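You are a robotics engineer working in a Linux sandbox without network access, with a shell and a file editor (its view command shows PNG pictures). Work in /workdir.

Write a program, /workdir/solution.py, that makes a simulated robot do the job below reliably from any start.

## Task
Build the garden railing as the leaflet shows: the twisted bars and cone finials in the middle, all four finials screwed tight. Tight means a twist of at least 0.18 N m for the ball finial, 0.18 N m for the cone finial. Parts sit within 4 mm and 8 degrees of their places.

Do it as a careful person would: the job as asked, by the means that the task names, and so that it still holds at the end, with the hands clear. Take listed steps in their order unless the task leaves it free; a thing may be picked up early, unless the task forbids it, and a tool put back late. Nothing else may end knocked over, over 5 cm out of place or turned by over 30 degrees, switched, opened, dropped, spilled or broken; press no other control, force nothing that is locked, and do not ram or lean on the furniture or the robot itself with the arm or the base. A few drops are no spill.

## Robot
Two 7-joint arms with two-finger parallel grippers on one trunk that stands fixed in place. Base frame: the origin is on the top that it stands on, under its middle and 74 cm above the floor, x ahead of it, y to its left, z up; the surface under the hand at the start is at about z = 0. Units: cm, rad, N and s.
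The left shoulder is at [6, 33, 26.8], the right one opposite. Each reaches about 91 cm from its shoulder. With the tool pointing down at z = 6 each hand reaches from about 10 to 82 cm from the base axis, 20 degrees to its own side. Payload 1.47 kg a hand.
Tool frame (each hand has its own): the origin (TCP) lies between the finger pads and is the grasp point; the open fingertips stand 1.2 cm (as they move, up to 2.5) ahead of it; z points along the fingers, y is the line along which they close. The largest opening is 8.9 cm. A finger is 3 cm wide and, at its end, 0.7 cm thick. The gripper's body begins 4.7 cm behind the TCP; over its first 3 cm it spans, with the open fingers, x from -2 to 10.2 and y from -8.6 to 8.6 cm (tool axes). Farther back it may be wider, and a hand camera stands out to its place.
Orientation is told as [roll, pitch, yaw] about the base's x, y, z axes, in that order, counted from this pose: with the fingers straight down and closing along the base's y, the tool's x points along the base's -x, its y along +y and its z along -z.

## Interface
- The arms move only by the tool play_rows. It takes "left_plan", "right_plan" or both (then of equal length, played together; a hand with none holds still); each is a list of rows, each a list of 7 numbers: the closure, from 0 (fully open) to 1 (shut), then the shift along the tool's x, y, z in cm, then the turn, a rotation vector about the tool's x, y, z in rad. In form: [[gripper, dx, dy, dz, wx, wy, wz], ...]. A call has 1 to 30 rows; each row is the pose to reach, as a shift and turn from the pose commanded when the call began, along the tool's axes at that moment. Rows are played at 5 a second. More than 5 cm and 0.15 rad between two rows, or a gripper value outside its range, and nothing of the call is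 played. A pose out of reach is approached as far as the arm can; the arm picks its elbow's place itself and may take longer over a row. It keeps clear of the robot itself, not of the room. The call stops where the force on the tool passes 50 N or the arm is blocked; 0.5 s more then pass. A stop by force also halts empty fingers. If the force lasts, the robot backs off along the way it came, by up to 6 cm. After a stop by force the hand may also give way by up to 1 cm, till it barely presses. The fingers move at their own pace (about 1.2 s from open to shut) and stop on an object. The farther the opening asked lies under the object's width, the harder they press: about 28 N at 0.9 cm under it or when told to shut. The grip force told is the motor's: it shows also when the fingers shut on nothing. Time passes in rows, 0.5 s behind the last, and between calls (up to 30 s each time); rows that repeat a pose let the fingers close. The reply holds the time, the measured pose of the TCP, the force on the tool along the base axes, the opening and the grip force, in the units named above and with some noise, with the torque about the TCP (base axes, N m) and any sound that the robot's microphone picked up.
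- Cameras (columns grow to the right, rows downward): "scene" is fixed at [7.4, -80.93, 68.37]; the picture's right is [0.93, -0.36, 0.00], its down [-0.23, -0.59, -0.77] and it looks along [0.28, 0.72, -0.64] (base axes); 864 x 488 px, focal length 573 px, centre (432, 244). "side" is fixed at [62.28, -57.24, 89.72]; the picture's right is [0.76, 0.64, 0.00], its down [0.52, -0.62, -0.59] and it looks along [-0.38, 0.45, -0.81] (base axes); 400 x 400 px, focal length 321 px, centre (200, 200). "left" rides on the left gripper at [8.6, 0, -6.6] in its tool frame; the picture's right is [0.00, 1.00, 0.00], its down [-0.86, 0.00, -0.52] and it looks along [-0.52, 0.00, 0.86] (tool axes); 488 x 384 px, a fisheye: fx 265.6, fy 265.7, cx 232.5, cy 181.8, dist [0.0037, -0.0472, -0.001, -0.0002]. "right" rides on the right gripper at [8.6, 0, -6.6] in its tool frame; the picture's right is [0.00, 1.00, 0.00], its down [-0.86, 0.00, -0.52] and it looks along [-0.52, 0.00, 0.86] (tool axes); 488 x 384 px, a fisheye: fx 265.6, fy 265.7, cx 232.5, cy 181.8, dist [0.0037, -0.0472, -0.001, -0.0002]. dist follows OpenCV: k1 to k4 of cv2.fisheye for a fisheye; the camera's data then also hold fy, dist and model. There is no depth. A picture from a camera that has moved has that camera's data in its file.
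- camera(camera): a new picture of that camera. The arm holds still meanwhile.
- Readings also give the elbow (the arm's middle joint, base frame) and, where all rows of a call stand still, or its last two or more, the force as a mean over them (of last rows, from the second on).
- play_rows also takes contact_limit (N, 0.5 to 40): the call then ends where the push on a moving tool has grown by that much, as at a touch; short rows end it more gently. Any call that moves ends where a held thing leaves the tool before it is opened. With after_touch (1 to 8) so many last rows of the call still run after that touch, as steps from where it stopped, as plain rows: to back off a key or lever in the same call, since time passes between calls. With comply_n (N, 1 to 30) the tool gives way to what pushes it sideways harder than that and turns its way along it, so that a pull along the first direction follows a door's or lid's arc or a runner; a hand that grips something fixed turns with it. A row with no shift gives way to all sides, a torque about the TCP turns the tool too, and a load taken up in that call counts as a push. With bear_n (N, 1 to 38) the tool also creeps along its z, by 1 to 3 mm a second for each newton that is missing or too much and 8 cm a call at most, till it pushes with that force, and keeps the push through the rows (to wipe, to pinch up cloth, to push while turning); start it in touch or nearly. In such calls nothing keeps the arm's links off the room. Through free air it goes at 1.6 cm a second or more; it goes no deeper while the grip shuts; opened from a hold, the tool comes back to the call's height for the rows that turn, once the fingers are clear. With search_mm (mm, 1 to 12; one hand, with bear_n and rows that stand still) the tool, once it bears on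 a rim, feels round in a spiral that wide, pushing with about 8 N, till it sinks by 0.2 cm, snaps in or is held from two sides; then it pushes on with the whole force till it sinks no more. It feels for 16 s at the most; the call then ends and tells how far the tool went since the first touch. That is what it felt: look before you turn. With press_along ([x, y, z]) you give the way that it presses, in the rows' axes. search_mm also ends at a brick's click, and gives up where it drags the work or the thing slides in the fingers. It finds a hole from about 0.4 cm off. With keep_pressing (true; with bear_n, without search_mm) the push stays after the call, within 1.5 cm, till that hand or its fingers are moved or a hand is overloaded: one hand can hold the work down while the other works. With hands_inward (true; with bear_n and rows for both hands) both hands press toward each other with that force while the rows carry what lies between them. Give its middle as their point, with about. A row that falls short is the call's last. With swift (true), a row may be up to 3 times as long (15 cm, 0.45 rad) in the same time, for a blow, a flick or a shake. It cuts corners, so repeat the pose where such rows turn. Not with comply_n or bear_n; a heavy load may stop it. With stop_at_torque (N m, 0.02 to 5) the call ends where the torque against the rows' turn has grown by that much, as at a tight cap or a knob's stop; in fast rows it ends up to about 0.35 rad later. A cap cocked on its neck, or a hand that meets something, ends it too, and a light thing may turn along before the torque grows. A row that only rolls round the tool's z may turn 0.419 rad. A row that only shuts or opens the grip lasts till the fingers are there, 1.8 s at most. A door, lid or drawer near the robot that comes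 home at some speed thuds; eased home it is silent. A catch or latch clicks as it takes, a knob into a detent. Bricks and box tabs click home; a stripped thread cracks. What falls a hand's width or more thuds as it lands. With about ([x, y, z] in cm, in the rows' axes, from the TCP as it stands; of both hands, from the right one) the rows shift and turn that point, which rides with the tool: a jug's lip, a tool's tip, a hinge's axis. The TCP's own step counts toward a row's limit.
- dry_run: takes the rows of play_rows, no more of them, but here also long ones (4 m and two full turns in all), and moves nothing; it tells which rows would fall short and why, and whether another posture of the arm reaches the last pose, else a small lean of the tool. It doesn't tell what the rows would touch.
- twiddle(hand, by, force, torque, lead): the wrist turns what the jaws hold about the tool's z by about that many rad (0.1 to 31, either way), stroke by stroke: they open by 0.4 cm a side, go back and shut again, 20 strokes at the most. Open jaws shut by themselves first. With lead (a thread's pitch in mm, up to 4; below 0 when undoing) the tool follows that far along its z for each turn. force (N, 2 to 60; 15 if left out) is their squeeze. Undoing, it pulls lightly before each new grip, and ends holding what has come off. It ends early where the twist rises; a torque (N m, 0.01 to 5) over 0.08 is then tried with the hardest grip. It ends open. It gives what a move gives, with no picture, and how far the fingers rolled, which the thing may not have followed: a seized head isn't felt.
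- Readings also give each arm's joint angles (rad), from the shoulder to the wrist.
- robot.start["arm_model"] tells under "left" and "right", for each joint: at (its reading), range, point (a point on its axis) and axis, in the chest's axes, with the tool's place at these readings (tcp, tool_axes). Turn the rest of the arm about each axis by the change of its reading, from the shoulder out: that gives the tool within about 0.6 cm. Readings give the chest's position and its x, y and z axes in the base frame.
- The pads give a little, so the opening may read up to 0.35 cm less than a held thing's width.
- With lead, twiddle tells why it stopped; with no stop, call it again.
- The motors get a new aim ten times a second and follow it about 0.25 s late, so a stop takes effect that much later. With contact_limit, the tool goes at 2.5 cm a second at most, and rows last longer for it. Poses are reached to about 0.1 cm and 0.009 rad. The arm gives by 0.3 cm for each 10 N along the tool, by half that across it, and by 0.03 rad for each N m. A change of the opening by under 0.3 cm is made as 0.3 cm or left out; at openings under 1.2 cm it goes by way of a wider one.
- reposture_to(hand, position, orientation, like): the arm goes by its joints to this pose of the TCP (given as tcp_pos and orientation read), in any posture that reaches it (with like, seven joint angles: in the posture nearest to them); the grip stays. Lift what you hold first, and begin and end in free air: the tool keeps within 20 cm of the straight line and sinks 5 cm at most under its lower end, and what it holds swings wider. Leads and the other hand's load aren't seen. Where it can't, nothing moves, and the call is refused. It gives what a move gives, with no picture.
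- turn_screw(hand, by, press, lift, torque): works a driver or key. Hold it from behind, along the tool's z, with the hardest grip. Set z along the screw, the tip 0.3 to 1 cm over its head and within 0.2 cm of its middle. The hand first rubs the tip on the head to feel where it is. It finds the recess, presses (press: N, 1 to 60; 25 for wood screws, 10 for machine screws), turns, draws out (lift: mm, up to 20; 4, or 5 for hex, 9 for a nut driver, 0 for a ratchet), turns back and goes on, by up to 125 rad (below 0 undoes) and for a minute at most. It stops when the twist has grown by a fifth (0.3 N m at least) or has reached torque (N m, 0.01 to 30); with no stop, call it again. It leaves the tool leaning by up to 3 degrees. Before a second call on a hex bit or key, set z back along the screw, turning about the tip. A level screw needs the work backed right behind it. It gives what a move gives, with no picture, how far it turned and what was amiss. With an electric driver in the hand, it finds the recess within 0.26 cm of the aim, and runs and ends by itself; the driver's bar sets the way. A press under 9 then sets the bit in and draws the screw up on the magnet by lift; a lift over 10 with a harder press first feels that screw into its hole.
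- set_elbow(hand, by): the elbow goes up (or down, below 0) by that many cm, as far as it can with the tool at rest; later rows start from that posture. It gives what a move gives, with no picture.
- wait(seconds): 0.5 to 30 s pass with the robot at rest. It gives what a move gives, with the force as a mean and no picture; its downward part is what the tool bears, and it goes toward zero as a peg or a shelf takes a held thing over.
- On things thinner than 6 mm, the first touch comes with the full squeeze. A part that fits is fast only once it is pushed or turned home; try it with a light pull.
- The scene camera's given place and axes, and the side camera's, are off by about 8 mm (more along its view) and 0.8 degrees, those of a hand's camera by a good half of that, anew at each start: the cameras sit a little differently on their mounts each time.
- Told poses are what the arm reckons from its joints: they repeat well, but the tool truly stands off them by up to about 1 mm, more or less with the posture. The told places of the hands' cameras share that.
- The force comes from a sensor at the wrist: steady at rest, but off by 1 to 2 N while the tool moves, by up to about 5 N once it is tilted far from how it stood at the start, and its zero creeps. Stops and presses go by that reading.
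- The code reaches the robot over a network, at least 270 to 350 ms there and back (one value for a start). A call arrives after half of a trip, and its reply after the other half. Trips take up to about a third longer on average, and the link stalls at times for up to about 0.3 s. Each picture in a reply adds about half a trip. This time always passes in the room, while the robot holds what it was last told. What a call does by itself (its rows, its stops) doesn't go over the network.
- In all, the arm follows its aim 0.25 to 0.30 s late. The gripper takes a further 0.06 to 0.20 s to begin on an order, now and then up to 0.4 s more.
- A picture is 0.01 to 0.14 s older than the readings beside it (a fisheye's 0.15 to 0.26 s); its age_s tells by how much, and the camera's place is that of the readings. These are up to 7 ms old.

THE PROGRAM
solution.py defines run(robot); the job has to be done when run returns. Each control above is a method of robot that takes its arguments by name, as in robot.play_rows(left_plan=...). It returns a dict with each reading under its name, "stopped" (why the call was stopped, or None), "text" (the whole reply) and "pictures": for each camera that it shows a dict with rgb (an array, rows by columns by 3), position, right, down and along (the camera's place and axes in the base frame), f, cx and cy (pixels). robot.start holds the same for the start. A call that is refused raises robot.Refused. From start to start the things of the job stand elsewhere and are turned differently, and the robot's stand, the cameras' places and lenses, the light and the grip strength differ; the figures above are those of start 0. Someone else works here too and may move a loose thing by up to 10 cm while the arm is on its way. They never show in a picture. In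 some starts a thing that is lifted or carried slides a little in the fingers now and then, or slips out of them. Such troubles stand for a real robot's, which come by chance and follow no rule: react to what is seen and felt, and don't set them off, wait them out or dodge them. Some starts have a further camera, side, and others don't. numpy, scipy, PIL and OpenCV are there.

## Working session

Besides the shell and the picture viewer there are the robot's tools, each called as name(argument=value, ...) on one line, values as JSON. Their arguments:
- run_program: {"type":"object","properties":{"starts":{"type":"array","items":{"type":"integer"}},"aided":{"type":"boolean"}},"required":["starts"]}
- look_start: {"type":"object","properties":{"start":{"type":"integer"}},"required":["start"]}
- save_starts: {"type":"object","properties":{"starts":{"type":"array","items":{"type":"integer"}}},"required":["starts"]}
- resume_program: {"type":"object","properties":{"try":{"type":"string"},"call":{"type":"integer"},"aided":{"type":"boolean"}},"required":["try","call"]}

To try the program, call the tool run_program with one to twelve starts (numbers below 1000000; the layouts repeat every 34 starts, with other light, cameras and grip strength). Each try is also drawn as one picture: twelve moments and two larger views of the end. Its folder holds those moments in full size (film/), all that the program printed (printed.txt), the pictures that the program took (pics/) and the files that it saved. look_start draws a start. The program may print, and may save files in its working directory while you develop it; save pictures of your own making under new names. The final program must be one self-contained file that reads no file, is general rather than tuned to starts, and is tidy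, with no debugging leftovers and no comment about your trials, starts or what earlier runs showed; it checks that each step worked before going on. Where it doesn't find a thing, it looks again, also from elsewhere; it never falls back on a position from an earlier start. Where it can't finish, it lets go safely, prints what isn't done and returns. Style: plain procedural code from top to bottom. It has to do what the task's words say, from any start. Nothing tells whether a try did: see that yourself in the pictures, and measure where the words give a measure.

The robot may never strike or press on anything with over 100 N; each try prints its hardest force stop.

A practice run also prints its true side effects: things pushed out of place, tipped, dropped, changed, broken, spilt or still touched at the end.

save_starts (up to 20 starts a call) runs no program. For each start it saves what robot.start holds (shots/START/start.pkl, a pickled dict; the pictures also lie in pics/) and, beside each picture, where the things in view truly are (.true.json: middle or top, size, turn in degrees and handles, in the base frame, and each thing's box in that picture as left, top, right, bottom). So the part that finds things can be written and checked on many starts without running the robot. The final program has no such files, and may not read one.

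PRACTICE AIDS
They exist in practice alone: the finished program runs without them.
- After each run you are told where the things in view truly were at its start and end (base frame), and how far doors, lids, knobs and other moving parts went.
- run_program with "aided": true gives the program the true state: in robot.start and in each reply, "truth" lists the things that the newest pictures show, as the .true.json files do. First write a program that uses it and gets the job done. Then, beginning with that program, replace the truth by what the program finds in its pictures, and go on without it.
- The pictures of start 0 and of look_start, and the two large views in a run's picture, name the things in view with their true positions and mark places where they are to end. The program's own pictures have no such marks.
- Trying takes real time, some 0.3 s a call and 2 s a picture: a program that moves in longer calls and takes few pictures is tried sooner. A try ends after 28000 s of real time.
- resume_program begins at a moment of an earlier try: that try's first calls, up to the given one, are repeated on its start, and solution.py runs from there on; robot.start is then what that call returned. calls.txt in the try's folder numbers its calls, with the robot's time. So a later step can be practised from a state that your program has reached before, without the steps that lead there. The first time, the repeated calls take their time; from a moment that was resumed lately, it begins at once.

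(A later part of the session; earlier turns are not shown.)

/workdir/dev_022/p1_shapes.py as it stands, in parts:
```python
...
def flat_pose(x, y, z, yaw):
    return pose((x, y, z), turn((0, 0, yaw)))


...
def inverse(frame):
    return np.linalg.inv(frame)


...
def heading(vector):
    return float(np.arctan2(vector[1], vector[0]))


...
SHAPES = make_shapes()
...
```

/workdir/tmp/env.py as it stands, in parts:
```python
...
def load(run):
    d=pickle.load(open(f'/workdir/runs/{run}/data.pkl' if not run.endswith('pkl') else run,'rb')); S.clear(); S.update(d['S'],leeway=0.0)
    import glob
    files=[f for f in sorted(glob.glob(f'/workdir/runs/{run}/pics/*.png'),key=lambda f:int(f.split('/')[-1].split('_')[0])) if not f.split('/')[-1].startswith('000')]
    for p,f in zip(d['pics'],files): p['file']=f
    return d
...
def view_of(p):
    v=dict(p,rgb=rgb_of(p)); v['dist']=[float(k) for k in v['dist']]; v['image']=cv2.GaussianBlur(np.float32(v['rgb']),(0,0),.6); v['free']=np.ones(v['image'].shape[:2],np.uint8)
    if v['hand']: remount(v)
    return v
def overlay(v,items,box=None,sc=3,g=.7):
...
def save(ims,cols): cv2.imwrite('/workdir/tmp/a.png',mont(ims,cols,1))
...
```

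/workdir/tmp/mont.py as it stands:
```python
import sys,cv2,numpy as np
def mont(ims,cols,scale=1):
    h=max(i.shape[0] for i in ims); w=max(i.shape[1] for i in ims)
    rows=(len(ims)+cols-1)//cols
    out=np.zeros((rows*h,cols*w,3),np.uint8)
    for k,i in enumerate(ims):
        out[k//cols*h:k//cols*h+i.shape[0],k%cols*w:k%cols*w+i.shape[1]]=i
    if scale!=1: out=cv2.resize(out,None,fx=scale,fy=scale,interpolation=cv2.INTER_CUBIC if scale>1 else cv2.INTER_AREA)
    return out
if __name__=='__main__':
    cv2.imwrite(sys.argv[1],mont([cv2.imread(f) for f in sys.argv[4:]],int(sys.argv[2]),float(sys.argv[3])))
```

View /workdir/tmp/a.png

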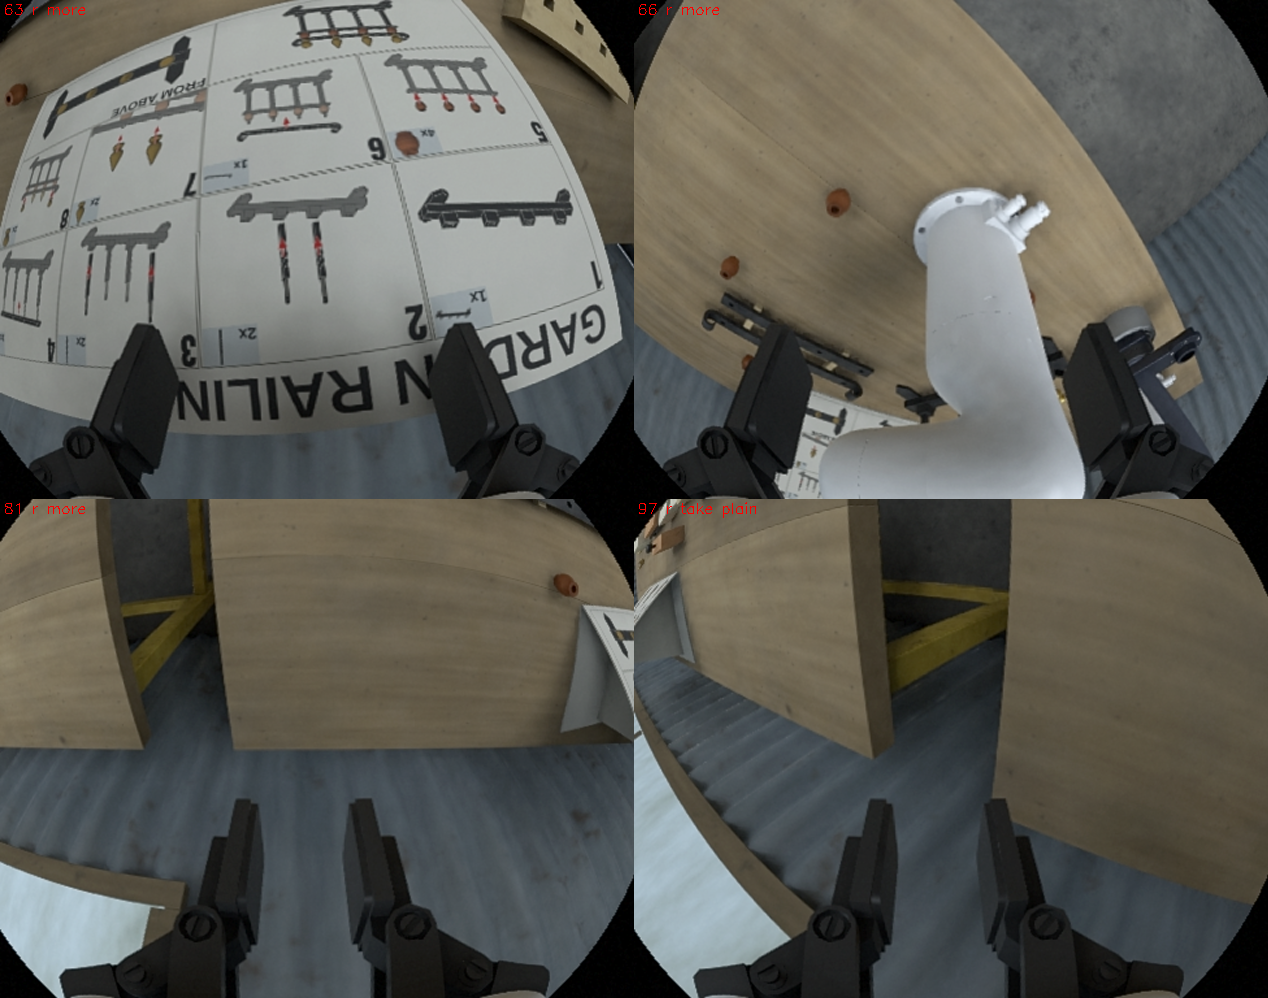

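```bash
cd /workdir && grep -v "twiddle\|stroke\|identify\|in place\|\] bar \|\] line\|MOVE" runs/022_start321/log.txt | sed 's/head pan.*\]//' | cut -c1-150 | awk '/PLAN scrolled/{f=1} /PLAN cone/{f=0} f' | head -150
```

```text
[1749 p165] PLAN scrolled 0.0 right 6.4 0   [ 43.994 -36.89    1.25 ] 0.0
[1753 p165] parked left True
[1759 p166] refit scrolled [ 0.036  0.059 -0.036] 0.0 0.84 0.8 []
[1763 p167] refit scrolled [-0.017  0.017  0.057] 0.0 0.82 0.81 []
[1763 p167]    TRUE scrolled rail [44.0, -36.8, 2.8] [1.2, 4.4] -85.0 0
[1769 p167] grip [44.0, -36.81, 3.2] [-0.001, -0.002, -1.489] F [0.2, -0.3, 1.0] gap 2.39
[1786 p169] held scrolled 3 0.43 [ 0.06  0.02 -0.31 -0.    0.   -0.  ]
[1786 p169] held scrolled 1 0.29 [-0.39 -0.03 -0.   -0.    0.01  0.  ]
[1786 p169] railing [-0.342  0.034] 0.85
[1786 p169] pin [-0.021  0.07 ] 0.55
[1786 p169] pin [0.087 0.051] 0.73
[1793 p169] over [-0.045 -0.044]
[1795 p169]    TRUE scrolled rail [25.9, -6.6, 21.9] [20.2, 23.5] 167.0 0
[1795 p169] in 0.40 [25.94, -6.65, 22.53] [0.0, -0.007, 2.915] F [0.1, 0.6, -2.0] gap 2.39
[1806 p171] held scrolled 3 0.46 [ 0.34  0.03 -0.21  0.   -0.01 -0.  ]
[1806 p171] held scrolled 1 0.33 [ 0.01  0.   -0.    0.   -0.   -0.  ]
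[1806 p171] railing [ 0.013 -0.01 ] 0.86
[1806 p171] pin [-0.031  0.03 ] 0.52
[1806 p171] pin [0.067 0.048] 0.8
[1813 p171] over [-0.016 -0.022]
[1815 p171] gauge 0.37 [ 0.   0.4 -3. ]
[1826 p173] held scrolled 3 0.46 [ 0.43  0.06  0.1  -0.   -0.01 -0.  ]
[1826 p173] held scrolled 1 0.38 [ 0.54  0.06  0.    0.   -0.01 -0.  ]
[1826 p173] railing [-0.005  0.012] 0.86
[1826 p173] pin [-0.019 -0.009] 0.54
[1826 p173] pin [0.086 0.053] 0.62
[1833 p173] over [-0.015  0.004]
[1835 p173]    TRUE scrolled rail [26.4, -6.7, 21.8] [20.2, 23.5] 167.0 0
[1835 p173] in 0.00 [26.44, -6.69, 22.5] [0.005, -0.009, 2.915] F [0.1, -0.1, -3.7] gap 2.39
[1837 p173] hop [0.025 0.025]
[1842 p173] over [-0.011  0.016]
[1844 p173]    TRUE scrolled rail [26.3, -6.7, 21.9] [20.2, 23.6] 168.0 0
[1844 p173] in 0.05 [26.34, -6.73, 22.55] [0.005, 0.0, 2.927] F [0.1, -0.2, -2.7] gap 2.39
[1845 p173] hop [ 0.025 -0.075]
[1850 p173] over [-0.014  0.042]
[1852 p173]    TRUE scrolled rail [26.4, -6.7, 21.9] [20.2, 23.5] 167.0 0
[1852 p173] in 0.01 [26.44, -6.66, 22.51] [-0.005, 0.0, 2.918] F [0.0, -0.2, -3.2] gap 2.39
[1853 p173] hop [-0.05  0.05]
[1858 p173] over [-0.026 -0.038]
[1860 p173]    TRUE scrolled rail [26.4, -6.7, 21.9] [20.2, 23.6] 167.0 0
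[1860 p173] in 0.07 [26.42, -6.75, 22.57] [0.002, 0.002, 2.918] F [0.3, 0.4, -3.2] gap 2.39
[1862 p173] hop [ 0.075 -0.05 ]
[1867 p173] over [ 0.009 -0.055]
[1869 p173]    TRUE scrolled rail [26.2, -6.6, 21.9] [20.2, 23.5] 167.0 0
[1869 p173] in 0.01 [26.28, -6.65, 22.51] [-0.002, -0.002, 2.918] F [0.1, 0.1, -2.9] gap 2.39
[1871 p173] hop [0.  0.1]
[1876 p173] over [ 0.009 -0.033]
[1878 p173]    TRUE scrolled rail [26.3, -6.8, 22.0] [20.2, 23.7] 167.0 1
[1878 p173] in 0.10 [26.33, -6.81, 22.6] [-0.002, 0.007, 2.918] F [0.2, 0.3, -2.9] gap 2.39
[1888 p175] held scrolled 3 0.4 [-0.14 -0.01  0.12  0.    0.    0.  ]
[1888 p175] held scrolled 1 0.31 [ 0.06 -0.    0.    0.    0.   -0.  ]
[1888 p175] railing [0.001 0.004] 0.86
[1888 p175] pin [0.018 0.   ] 0.64
[1888 p175] pin [0.107 0.039] 0.68
[1896 p175] over [ 0.036 -0.021]
[1898 p175] gauge 0.03 [ 0.1  0.1 -2.8]
[1909 p177] held scrolled 3 0.41 [-0.14 -0.01  0.11 -0.    0.    0.  ]
[1909 p177] held scrolled 1 0.35 [ 0.04 -0.01  0.   -0.   -0.   -0.  ]
[1909 p177] railing [-0.022 -0.018] 0.85
[1909 p177] pin [ 0.016 -0.018] 0.53
[1909 p177] pin [0.087 0.044] 0.67
[1916 p177] over [ 0.09  -0.067]
[1919 p177]    TRUE scrolled rail [26.4, -6.7, 21.9] [20.2, 23.5] 168.0 0
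[1919 p177] in -0.02 [26.41, -6.65, 22.51] [0.004, 0.0, 2.927] F [0.2, 0.1, -3.4] gap 2.39
[1920 p177] hop [-0.025  0.   ]
[1925 p177] over [ 0.039 -0.054]
[1927 p177]    TRUE scrolled rail [26.4, -6.7, 21.8] [20.2, 23.4] 168.0 0
[1927 p177] in -0.04 [26.46, -6.7, 22.49] [-0.003, -0.003, 2.927] F [0.2, 0.1, -3.8] gap 2.39
[1929 p177] hop [0.   0.05]
[1934 p177] over [-0.028 -0.013]
[1936 p177]    TRUE scrolled rail [26.4, -6.8, 21.9] [20.2, 23.6] 167.0 0
[1936 p177] in 0.05 [26.47, -6.82, 22.58] [-0.002, 0.007, 2.918] F [0.0, -0.1, -2.7] gap 2.39
[1937 p177] hop [-0.05 -0.05]
[1942 p177] over [-0.037 -0.016]
[1944 p177]    TRUE scrolled rail [26.5, -6.7, 21.8] [20.2, 23.4] 167.0 0
[1944 p177] in -0.07 [26.52, -6.69, 22.46] [0.003, -0.002, 2.918] F [0.1, 0.1, -3.8] gap 2.39
[1946 p177] hop [0.1   0.075]
[1950 p177] over [0.049 0.013]
[1952 p177]    TRUE scrolled rail [26.3, -6.7, 22.0] [20.2, 23.7] 168.0 1
[1952 p177] in 0.08 [26.32, -6.71, 22.61] [0.004, 0.01, 2.927] F [0.2, 0.2, -3.6] gap 2.39
[1954 p177] hop [-0.125  0.   ]
[1959 p177] over [-0.036 -0.033]
[1961 p177]    TRUE scrolled rail [26.6, -6.8, 21.8] [20.2, 23.4] 167.0 0
[1961 p177] in -0.04 [26.61, -6.76, 22.49] [-0.002, -0.002, 2.918] F [0.3, 0.2, -3.7] gap 2.39
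[1972 p179] held scrolled 3 0.42 [-0.29  0.01  0.19  0.    0.01  0.  ]
[1972 p179] held scrolled 1 0.31 [-0.02  0.03  0.    0.   -0.   -0.  ]
[1972 p179] railing [0.001 0.015] 0.9
[1972 p179] pin [-0.009  0.015] 0.56
[1972 p179] pin [0.105 0.038] 0.65
[1979 p179] over [0.01 0.02]
[1982 p179] gauge -0.0 [ 0.   0.2 -3.3]
[1992 p181] held scrolled 3 0.41 [-0.22 -0.01  0.11 -0.    0.    0.  ]
[1992 p181] held scrolled 1 0.34 [ 0.01 -0.02  0.    0.    0.    0.  ]
[1992 p181] railing [0.01  0.009] 0.91
[1992 p181] pin [-0.007 -0.039] 0.55
[1992 p181] pin [0.089 0.041] 0.62
[2000 p181] over [-0.011  0.014]
[2002 p181]    TRUE scrolled rail [26.4, -6.7, 21.8] [20.2, 23.4] 167.0 0
[2002 p181] in -0.06 [26.49, -6.73, 22.47] [-0.002, -0.002, 2.922] F [0.2, 0.3, -3.1] gap 2.39
[2004 p181] hop [ 0.025 -0.025]
[2009 p181] over [-0.011  0.035]
[2011 p181]    TRUE scrolled rail [26.4, -6.8, 21.8] [20.3, 23.4] 168.0 0
[2011 p181] in -0.05 [26.44, -6.77, 22.48] [-0.002, -0.002, 2.929] F [0.3, 0.2, -3.6] gap 2.39
[2012 p181] hop [ 0.    -0.075]
[2017 p181] over [ 0.043 -0.025]
[2020 p181]    TRUE scrolled rail [26.4, -6.6, 21.8] [20.2, 23.4] 167.0 0
[2020 p181] in -0.04 [26.43, -6.64, 22.49] [0.003, -0.002, 2.917] F [0.2, 0.1, -3.8] gap 2.39
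[2021 p181] hop [-0.075  0.025]
[2026 p181] over [-0.005 -0.016]
[2028 p181]    TRUE scrolled rail [26.5, -6.8, 21.9] [20.2, 23.5] 167.0 0
[2028 p181] in -0.03 [26.55, -6.78, 22.5] [-0.003, 0.002, 2.916] F [0.2, 0.3, -3.2] gap 2.39
[2030 p181] hop [0.075 0.05 ]
[2034 p181] over [ 0.059 -0.055]
[2036 p181]    TRUE scrolled rail [26.3, -6.7, 21.9] [20.2, 23.7] 168.0 1
[2036 p181] in 0.07 [26.31, -6.71, 22.6] [0.003, 0.007, 2.934] F [0.2, 0.3, -3.1] gap 2.39
[2038 p181] hop [-0.05 -0.1 ]
[2043 p181] over [-0.018  0.009]
[2045 p181]    TRUE scrolled rail [26.5, -6.7, 21.8] [20.2, 23.4] 167.0 0
[2045 p181] in -0.05 [26.55, -6.68, 22.48] [-0.002, 0.0, 2.916] F [0.0, 0.0, -3.3] gap 2.39
[2056 p183] held scrolled 3 0.42 [-0.3  -0.02  0.21  0.    0.    0.  ]
[2056 p183] held scrolled 1 0.31 [ 0.    0.01  0.    0.   -0.01  0.  ]
[2056 p183] railing [ 0.024 -0.015] 0.9
[2056 p183] pin [-0.02 -0.04] 0.5
[2056 p183] pin [0.103 0.041] 0.63
[2063 p183] over [0.03  0.028]
[2066 p183] gauge -0.01 [ 0.3  0.6 -3.1]
[2076 p185] held scrolled 3 0.42 [-0.26  0.    0.16  0.    0.01  0.  ]
[2076 p185] held scrolled 1 0.3 [-0.02  0.02  0.    0.    0.    0.  ]
[2076 p185] railing [-0.023  0.018] 0.88
[2076 p185] pin [-0.001 -0.024] 0.58
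[2076 p185] pin [0.108 0.042] 0.55
[2084 p185] over [-0.025 -0.037]
[2086 p185]    TRUE scrolled rail [26.4, -6.7, 21.9] [20.2, 23.6] 168.0 0
[2086 p185] in 0.05 [26.42, -6.69, 22.57] [-0.004, 0.007, 2.925] F [0.4, 0.2, -2.6] gap 2.39
[2088 p185] hop [-0.025  0.025]
[2092 p185] over [-0.019  0.059]
[2094 p185]    TRUE scrolled rail [26.4, -6.8, 21.9] [20.2, 23.6] 168.0 1
[2094 p185] in 0.08 [26.43, -6.83, 22.6] [-0.003, 0.009, 2.925] F [0.5, 0.7, -3.0] gap 2.39
[2096 p185] hop [0.05 0.  ]
[2100 p185] over [-0.034 -0.05 ]
[2102 p185]    TRUE scrolled rail [26.4, -6.7, 21.9] [20.2, 23.5] 167.0 0
[2102 p185] in -0.02 [26.38, -6.66, 22.5] [0.003, 0.004, 2.916] F [0.3, 0.4, -3.6] gap 2.39
[2104 p185] hop [-0.075  0.   ]
[2109 p185] over [0.046 0.039]
[2111 p185]    TRUE scrolled rail [26.4, -6.7, 21.8] [20.2, 23.5] 167.0 0
[2111 p185] in -0.01 [26.48, -6.76, 22.51] [-0.007, 0.002, 2.917] F [0.3, 0.6, -3.3] gap 2.39
[2112 p185] hop [0.075 0.1  ]
[2117 p185] over [ 0.021 -0.075]
[2119 p185]    TRUE scrolled rail [26.3, -6.7, 21.9] [20.2, 23.6] 168.0 0
[2119 p185] in 0.03 [26.31, -6.74, 22.55] [-0.002, 0.005, 2.934] F [0.5, 0.3, -2.9] gap 2.39
```

```bash
cd /workdir && grep -v "twiddle\|stroke\|in place\|\] bar \|\] line" runs/022_start312/log.txt | sed 's/head pan.*\]//' | cut -c1-190 | awk '/PLAN scrolled/{f=1} /PLAN cone/{f=0} f' | head -70; grep -B12 "cannot be gripped" runs/022_start325/log.txt runs/022_start306/log.txt -h | sed 's/head pan.*\]//' | cut -c1-190
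```

```text
[764 p77] PLAN scrolled 0.0 right 4.3 0.0 stop rough [ 47.169 -31.381   0.895] 0.72
[773 p78] refit scrolled [ 0.161 -0.012 -0.073] 0.71 0.97 0.92 []
[777 p79] refit scrolled [-0.015  0.021 -0.006] 0.71 0.93 0.91 []
[777 p79]    TRUE scrolled rail [48.3, -31.2, 2.0] [0.0, 4.0] 97.0 40
[780 p79] MOVE [47.56, -31.32, 3.51] [-0.007, 0.007, 1.703] F [-0.2, -0.6, 0.4] gap 4.92
[780 p79] bad grip [47.56, -31.32, 3.51] [-0.007, 0.007, 1.703] F [-0.2, -0.6, 0.4] gap 4.92
[784 p79] ASTRAY the scrolled rail cannot be gripped as planned 
[803 p83] parked right True
[816 p87] railing [0.025 0.062] 0.85
[816 p87] block 0.84
[816 p87] identify [ 47.529 -31.419   1.11 ] [ 0.13  -0.991 -0.001] [('sc0.7', 0.84), ('sc0.7', 0.84), ('sc0.7', 0.84), ('sc0.7', 0.84), ('sc0.7', 0.84), ('sc0.7', 0.84)]
[816 p87] found scrolled 0.84 [ 47.529 -31.419   1.11 ] 0.72
[827 p89] identify [ 47.438 -31.342   1.123] [ 0.13  -0.991  0.002] [('sc0.7', 0.92), ('sc0.7', 0.89), ('sc0.7', 0.89), ('sc0.7', 0.89), ('sc0.0', 0.64), ('sc0.0', 0.63)]
[827 p89] found scrolled 0.92 [ 47.438 -31.342   1.123] 0.73
[827 p89] stock lea[ 64.9 -11.3   0. ] foo[ 28.4 -17.1   0. ] bal[28.3 11.2  0. ] con[14.1  3.2  1.7]L bal[24.2  3.9  1.2]L con[14.1 25.8  1.7]L res[ 39.4 -42.2   0. ] blo[42.3  0.9  0. ] sc
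[827 p89] PLAN scrolled 0.0 right 4.3 0.0 stop rough [ 47.175 -31.378   0.824] 0.73
[835 p89] parked left True
[842 p90] refit scrolled [ 0.117  0.09  -0.   ] 0.71 0.93 0.91 []
[845 p91] refit scrolled [ 0.026 -0.022 -0.022] 0.69 0.9 0.9 []
[845 p91]    TRUE scrolled rail [48.3, -31.2, 2.0] [0.0, 4.0] 97.0 40
[848 p91] bad grip [47.51, -31.3, 3.6] [0.033, -0.002, -1.44] F [0.0, -0.3, 0.0] gap 4.92
[852 p91] ASTRAY the scrolled rail cannot be gripped as planned 
[869 p95] parked right True
[884 p99] railing [-0.006  0.006] 0.85
[884 p99] block 0.85
[884 p99] identify [ 47.5   -31.423   1.166] [-0.131  0.991  0.005] [('sc0.7', 0.85), ('sc0.7', 0.85), ('sc0.7', 0.85), ('sc0.7', 0.84), ('sc0.7', 0.84), ('sc0.7', 0.84)]
[884 p99] found scrolled 0.85 [ 47.5   -31.423   1.166] 0.72
[896 p100] parked left True
[901 p101] identify [ 47.483 -31.346   1.243] [-0.13   0.992  0.   ] [('sc0.7', 0.93), ('sc0.7', 0.89), ('sc0.7', 0.89), ('sc0.7', 0.89), ('sc0.0', 0.62), ('sc0.0', 0.62)]
[901 p101] found scrolled 0.93 [ 47.483 -31.346   1.243] 0.72
[901 p101] stock lea[ 64.9 -11.3   0. ] foo[ 28.4 -17.1   0. ] bal[28.3 11.2  0. ] con[14.1  3.2  1.7]L bal[24.2  3.9  1.2]L con[14.1 25.8  1.7]L res[ 39.4 -42.2   0. ] blo[42.3  0.9  0. ] s
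[901 p101] PLAN scrolled 0.0 right 4.2 1.0 stop rough [ 47.222 -31.38    0.942] 0.72
[912 p102] refit scrolled [ 0.052  0.1   -0.101] 0.7 0.94 0.9 []
[915 p103] refit scrolled [ 0.036 -0.025 -0.035] 0.7 0.88 0.9 []
[915 p103]    TRUE scrolled rail [48.3, -31.2, 2.0] [0.0, 4.0] 97.0 40
[919 p103] MOVE [47.81, -33.26, 3.51] [0.007, -0.002, -1.442] F [-0.2, -0.6, 0.4] gap 4.92
[919 p103] bad grip [47.81, -33.26, 3.51] [0.007, -0.002, -1.442] F [-0.2, -0.6, 0.4] gap 4.92
[923 p103] ASTRAY the scrolled rail cannot be gripped as planned 
[939 p107] parked right True
[954 p111] railing [-0.     0.007] 0.84
[954 p111] block 0.88
[954 p111] identify [ 47.505 -31.405   1.09 ] [-0.13   0.992  0.001] [('sc0.7', 0.85), ('sc0.7', 0.85), ('sc0.7', 0.85), ('sc0.7', 0.85), ('sc0.7', 0.85), ('sc0.7', 0.84)]
[954 p111] found scrolled 0.85 [ 47.505 -31.405   1.09 ] 0.7
[966 p112] parked left True
[970 p113] identify [ 47.45  -31.317   1.312] [-0.129  0.992  0.002] [('sc0.7', 0.91), ('sc0.7', 0.88), ('sc0.7', 0.88), ('sc0.7', 0.88), ('sc0.0', 0.63), ('sc0.0', 0.62)]
[970 p113] found scrolled 0.91 [ 47.45  -31.317   1.312] 0.73
[970 p113] stock lea[ 64.9 -11.3   0. ] foo[ 28.4 -17.1   0. ] bal[28.3 11.2  0. ] con[14.1  3.2  1.7]L bal[24.2  3.9  1.2]L con[14.1 25.8  1.7]L res[ 39.4 -42.2   0. ] blo[42.3  1.  -0. ] s
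[970 p113] PLAN scrolled 0.0 right 4.2 1.0 stop rough [ 47.186 -31.351   1.014] 0.73
[980 p114] refit scrolled [ 0.092  0.06  -0.206] 0.7 0.89 0.9 []
[984 p115] refit scrolled [ 0.034 -0.032  0.015] 0.7 0.91 0.91 []
[984 p115]    TRUE scrolled rail [48.3, -31.2, 2.0] [0.0, 4.0] 97.0 40
[990 p115] grip [47.34, -29.3, 2.8] [0.037, 0.0, -1.436] F [2.1, -0.4, 1.0] gap 0.81
[1006 p115] MOVE [28.27, -67.04, 2.84] [0.028, 0.002, 0.529] F [0.2, -0.7, -5.3] gap 0.81
[1006 p115] landed 0.09 [28.27, -67.04, 2.84] [0.028, 0.002, 0.529] F [0.2, -0.7, -5.3] gap 0.81
[1018 p117] identify [ 29.974 -66.052   1.2  ] [-0.865 -0.502  0.   ] [('sc1.6', 0.87), ('sc1.6', 0.87), ('sc1.6', 0.86), ('sc1.6', 0.71), ('sc1.6', 0.7), ('sc0.7', 0.56)]
[1018 p117] found scrolled 0.87 [ 29.974 -66.052   1.2  ] 1.57
[1018 p117] PLAN scrolled 0.0 right 4.3 0.0 stop rough [ 30.175 -66.398   1.2  ] 1.57
[1027 p118] refit scrolled [ 0.056  0.018 -0.008] 1.57 0.97 0.85 []
[1030 p119] refit scrolled [-0.02  -0.002  0.02 ] 1.57 0.96 0.82 []
[1030 p119]    TRUE scrolled rail [29.4, -65.0, 1.2] [0.0, 2.4] -150.0 90
[1036 p119] grip [30.02, -66.01, 2.73] [-0.002, -0.004, -2.616] F [0.1, -0.7, -0.7] gap 0.81
[1052 p119] MOVE [29.99, -65.02, 2.5] [-0.75, 0.0, -0.003] F [0.3, 0.0, -5.2] gap 0.81
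[1052 p119] landed 0.24 [29.99, -65.02, 2.5] [-0.75, 0.0, -0.003] F [0.3, 0.0, -5.2] gap 0.81
[1069 p121] identify [ 29.941 -65.649   0.412] [-1.     0.006  0.   ] [('sc0.0', 0.89), ('sc0.0', 0.89), ('sc0.0', 0.89), ('sc0.0', 0.89), ('sc0.0', 0.88), ('sc1.1', 0.56)]
[1069 p121] found scrolled 0.89 [ 29.941 -65.649   0.412] 0.0
[1069 p121] PLAN scrolled 0.0 right 6.8 0   [ 29.941 -65.649   0.012] 0.0
[1076 p122] refit scrolled [0.085 0.018 0.063] 0.0 0.88 0.94 []
[1079 p123] refit scrolled [-0.009  0.024  0.024] 0.0 0.88 0.92 []
[1079 p123]    TRUE scrolled rail [30.0, -65.6, 1.6] [0.0, 3.2] 0.0 0
[1085 p123] grip [30.02, -65.61, 2.73] [-0.004, 0.0, 3.136] F [0.3, 0.0, -1.0] gap 2.4
[927 p93]    TRUE copper knuckle [20.3, 2.5, 20.6] [19.1, 22.1] -67.0 0
[927 p93] in -0.80 [20.21, 2.55, 22.18] [-0.002, 0.003, 2.775] F [-1.1, -0.8, -0.6] gap 2.55
[932 p93] MOVE [20.19, 2.59, 18.53] [-0.002, 0.003, 2.775] F [-1.1, -0.6, 0.6] gap 2.55
[932 p93] down 0.25 [20.19, 2.59, 18.53] [-0.002, 0.003, 2.775] F [-1.1, -0.6, 0.6] gap 2.55
[937 p94] railing [-0.005 -0.053] 0.82
[937 p94] check knuckle [(np.float64(-0.03), 0.69), (np.float64(0.02), 0.62), (np.float64(1.25), 0.07), (np.float64(1.83), 0.06), (np.float64(2.82), 0.04), (np.float64(3.29), 0.01)]
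[937 p94]    TRUE copper knuckle [20.2, 2.5, 17.0] [15.5, 18.5] -67.0 0
[937 p94] PLAN scrolled 0.0 right 6.8 0   [ 51.33  -42.969   1.144] 0.0
[946 p95] refit scrolled [-0.054 -0.095 -0.134] 0.0 0.85 0.8 []
[950 p96] refit scrolled [ 0.01  -0.031  0.047] 0.0 0.77 0.82 []
[950 p96]    TRUE scrolled rail [51.3, -43.1, 2.8] [0.9, 4.6] 92.0 1
[954 p96] bad grip [51.36, -43.03, 3.48] [0.0, 0.003, -1.536] F [-1.4, -0.3, 1.4] gap 5.01
[958 p96] ASTRAY the scrolled rail cannot be gripped as planned 
--
[1975 p121] stroke 0.31 [16.97, 0.36, 23.85] [-0.003, 0.0, 0.072] F [0.6, -0.4, 0.8] gap 2.55 stopped in row 17 (left hand): the torque grew by the amount asked; the commanded pose is now th
[1981 p121] MOVE [16.9, 0.57, 23.94] [-0.004, -0.002, 0.363] F [1.4, -0.9, 0.5] gap 2.69 stopped in row 3 (left hand): the torque grew by the amount asked; the commanded pose is now the meas
[1981 p121] stroke 0.02 [16.9, 0.57, 23.94] [-0.004, -0.002, 0.363] F [1.4, -0.9, 0.5] gap 2.69 stopped in row 3 (left hand): the torque grew by the amount asked; the commanded pose is now t
[1988 p122] railing [-0.001  0.027] 0.81
[1988 p122] check ball [(np.float64(-0.03), 0.59), (np.float64(0.76), 0.09), (np.float64(1.3), 0.08), (np.float64(2.3), 0.01), (np.float64(2.96), 0.09), (np.float64(3.65), 0.12)]
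[1988 p122]    TRUE ball finial [16.2, 0.3, 21.3] [19.3, 23.2] 77.0 0
[1988 p122] PLAN ball 12.0 left 1.4 3.2 stop  [28.113 45.113  1.219] 1.52
[2011 p123] refit ball [-0.02  -0.044 -0.   ] 1.52 0.88 0.9 []
[2014 p124] refit ball [0.022 0.089 0.   ] 1.52 0.87 0.91 []
[2014 p124]    TRUE ball finial [26.9, 43.5, 1.2] [-0.1, 2.6] -36.0 87
[2020 p124] MOVE [26.86, 42.24, 3.96] [0.62, -0.454, 0.626] F [-0.9, -1.0, 2.3] gap 0.0 stopped in row 1 (left hand): the held thing left the tool; the commanded pose is now the measured one
[2020 p124] bad grip [26.86, 42.24, 3.96] [0.62, -0.454, 0.626] F [-0.9, -1.0, 2.3] gap 0.0 stopped in row 1 (left hand): the held thing left the tool; the commanded pose is now the measured
[2025 p124] ASTRAY the ball finial cannot be gripped as planned 
```

```bash
cd /workdir && cat > tmp/y5.py <<'E'
exec(open('/workdir/tmp/env.py').read())
d=load('022_start321')
ims=[]
for k in (167,168,181,182):
    p=d['pics'][k]; v=view_of(p)
    t=[t for t in p['truth'] if t['name']=='scrolled rail'][0]; print(k,p['label'],t['centre'],t['yaw'],t['tilt'],v['tool'][:3,3].round(2),t['foot_top_z'])
    fr=flat_pose(*t['centre'][:2],t['centre'][2]-1.6,heading(-v['tool'][:2,0]))
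    print((inverse(v['tool'])@fr)[:3,3].round(2))
    ims.append(overlay(v,[(SHAPES['scrolled'],fr)],None,2,.6))
save(ims,2)
E
python3 tmp/y5.py; grep -h "held scrolled\|held straight" runs/022_*/log.txt | awk '{print $4,$5,$6}' | sort | uniq -c | awk '$3==1{printf "%s:%s×%s ",$2,$4,$1}'; grep calibrate runs/022_start321/log.txt
```

```text
167 put scrolled [22.8, -8.9, 24.3] 167.0 0 [22.87 -8.9  24.94] [22.7, 25.9]
[-0.06  0.02  2.24]
168 put scrolled [24.2, -3.1, 24.3] 167.0 0 [24.19 -3.14 24.93] [22.7, 25.9]
[ 0.01 -0.04  2.23]
181 put scrolled [23.4, -9.1, 24.6] 167.0 0 [23.44 -9.1  25.29] [23.0, 26.3]
[-0.04  0.02  2.29]
182 put scrolled [24.7, -3.2, 24.7] 167.0 0 [24.74 -3.25 25.33] [23.0, 26.3]
[-0.05 -0.03  2.23]
scrolled:0.29×1 scrolled:0.3×1 scrolled:0.31×3 scrolled:0.33×1 scrolled:0.34×1 scrolled:0.35×1 scrolled:0.38×1 scrolled:0.5×1 scrolled:0.57×1 scrolled:0.77×1 scrolled:0.8×1 scrolled:0.81×1 scrolled:0.82×1 scrolled:0.88×1 scrolled:0.9×2 scrolled:0.91×1 scrolled:0.92×1 scrolled:0.93×1 scrolled:0.94×3 scrolled:0.98×1 scrolled:0.99×1 scrolled:1.0×3 straight:0.42×1 straight:0.43×1 straight:0.44×1 straight:0.46×1 straight:0.68×1 straight:0.77×1 straight:0.81×2 straight:0.82×1 straight:0.86×1 straight:0.87×1 straight:0.91×1 straight:0.92×1 straight:0.93×1 straight:0.95×1 straight:0.98×1 straight:0.99×4 straight:1.0×2 [37 p8] calibrate 8 [-0.13   0.146 -0.016 -0.024  0.011 -0.002  0.287  0.424 -0.09  -0.001  0.001 -0.007 -0.    -0.513  0.485 -0.002  0.004  0.003] 0.95
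[111 p20] calibrate 20 [ 0.053 -0.01  -0.002 -0.081  0.062  0.062 -0.285 -0.082  0.004 -0.001  0.004  0.007 -0.036  0.005  0.151  0.001  0.     0.001] 0.89
[111 p20] calibrate 20 [ 0.007 -0.002  0.001 -0.089  0.066  0.015 -0.048 -0.041  0.063 -0.001  0.001  0.001 -0.059 -0.001 -0.061 -0.001  0.002  0.   ] 0.8
```

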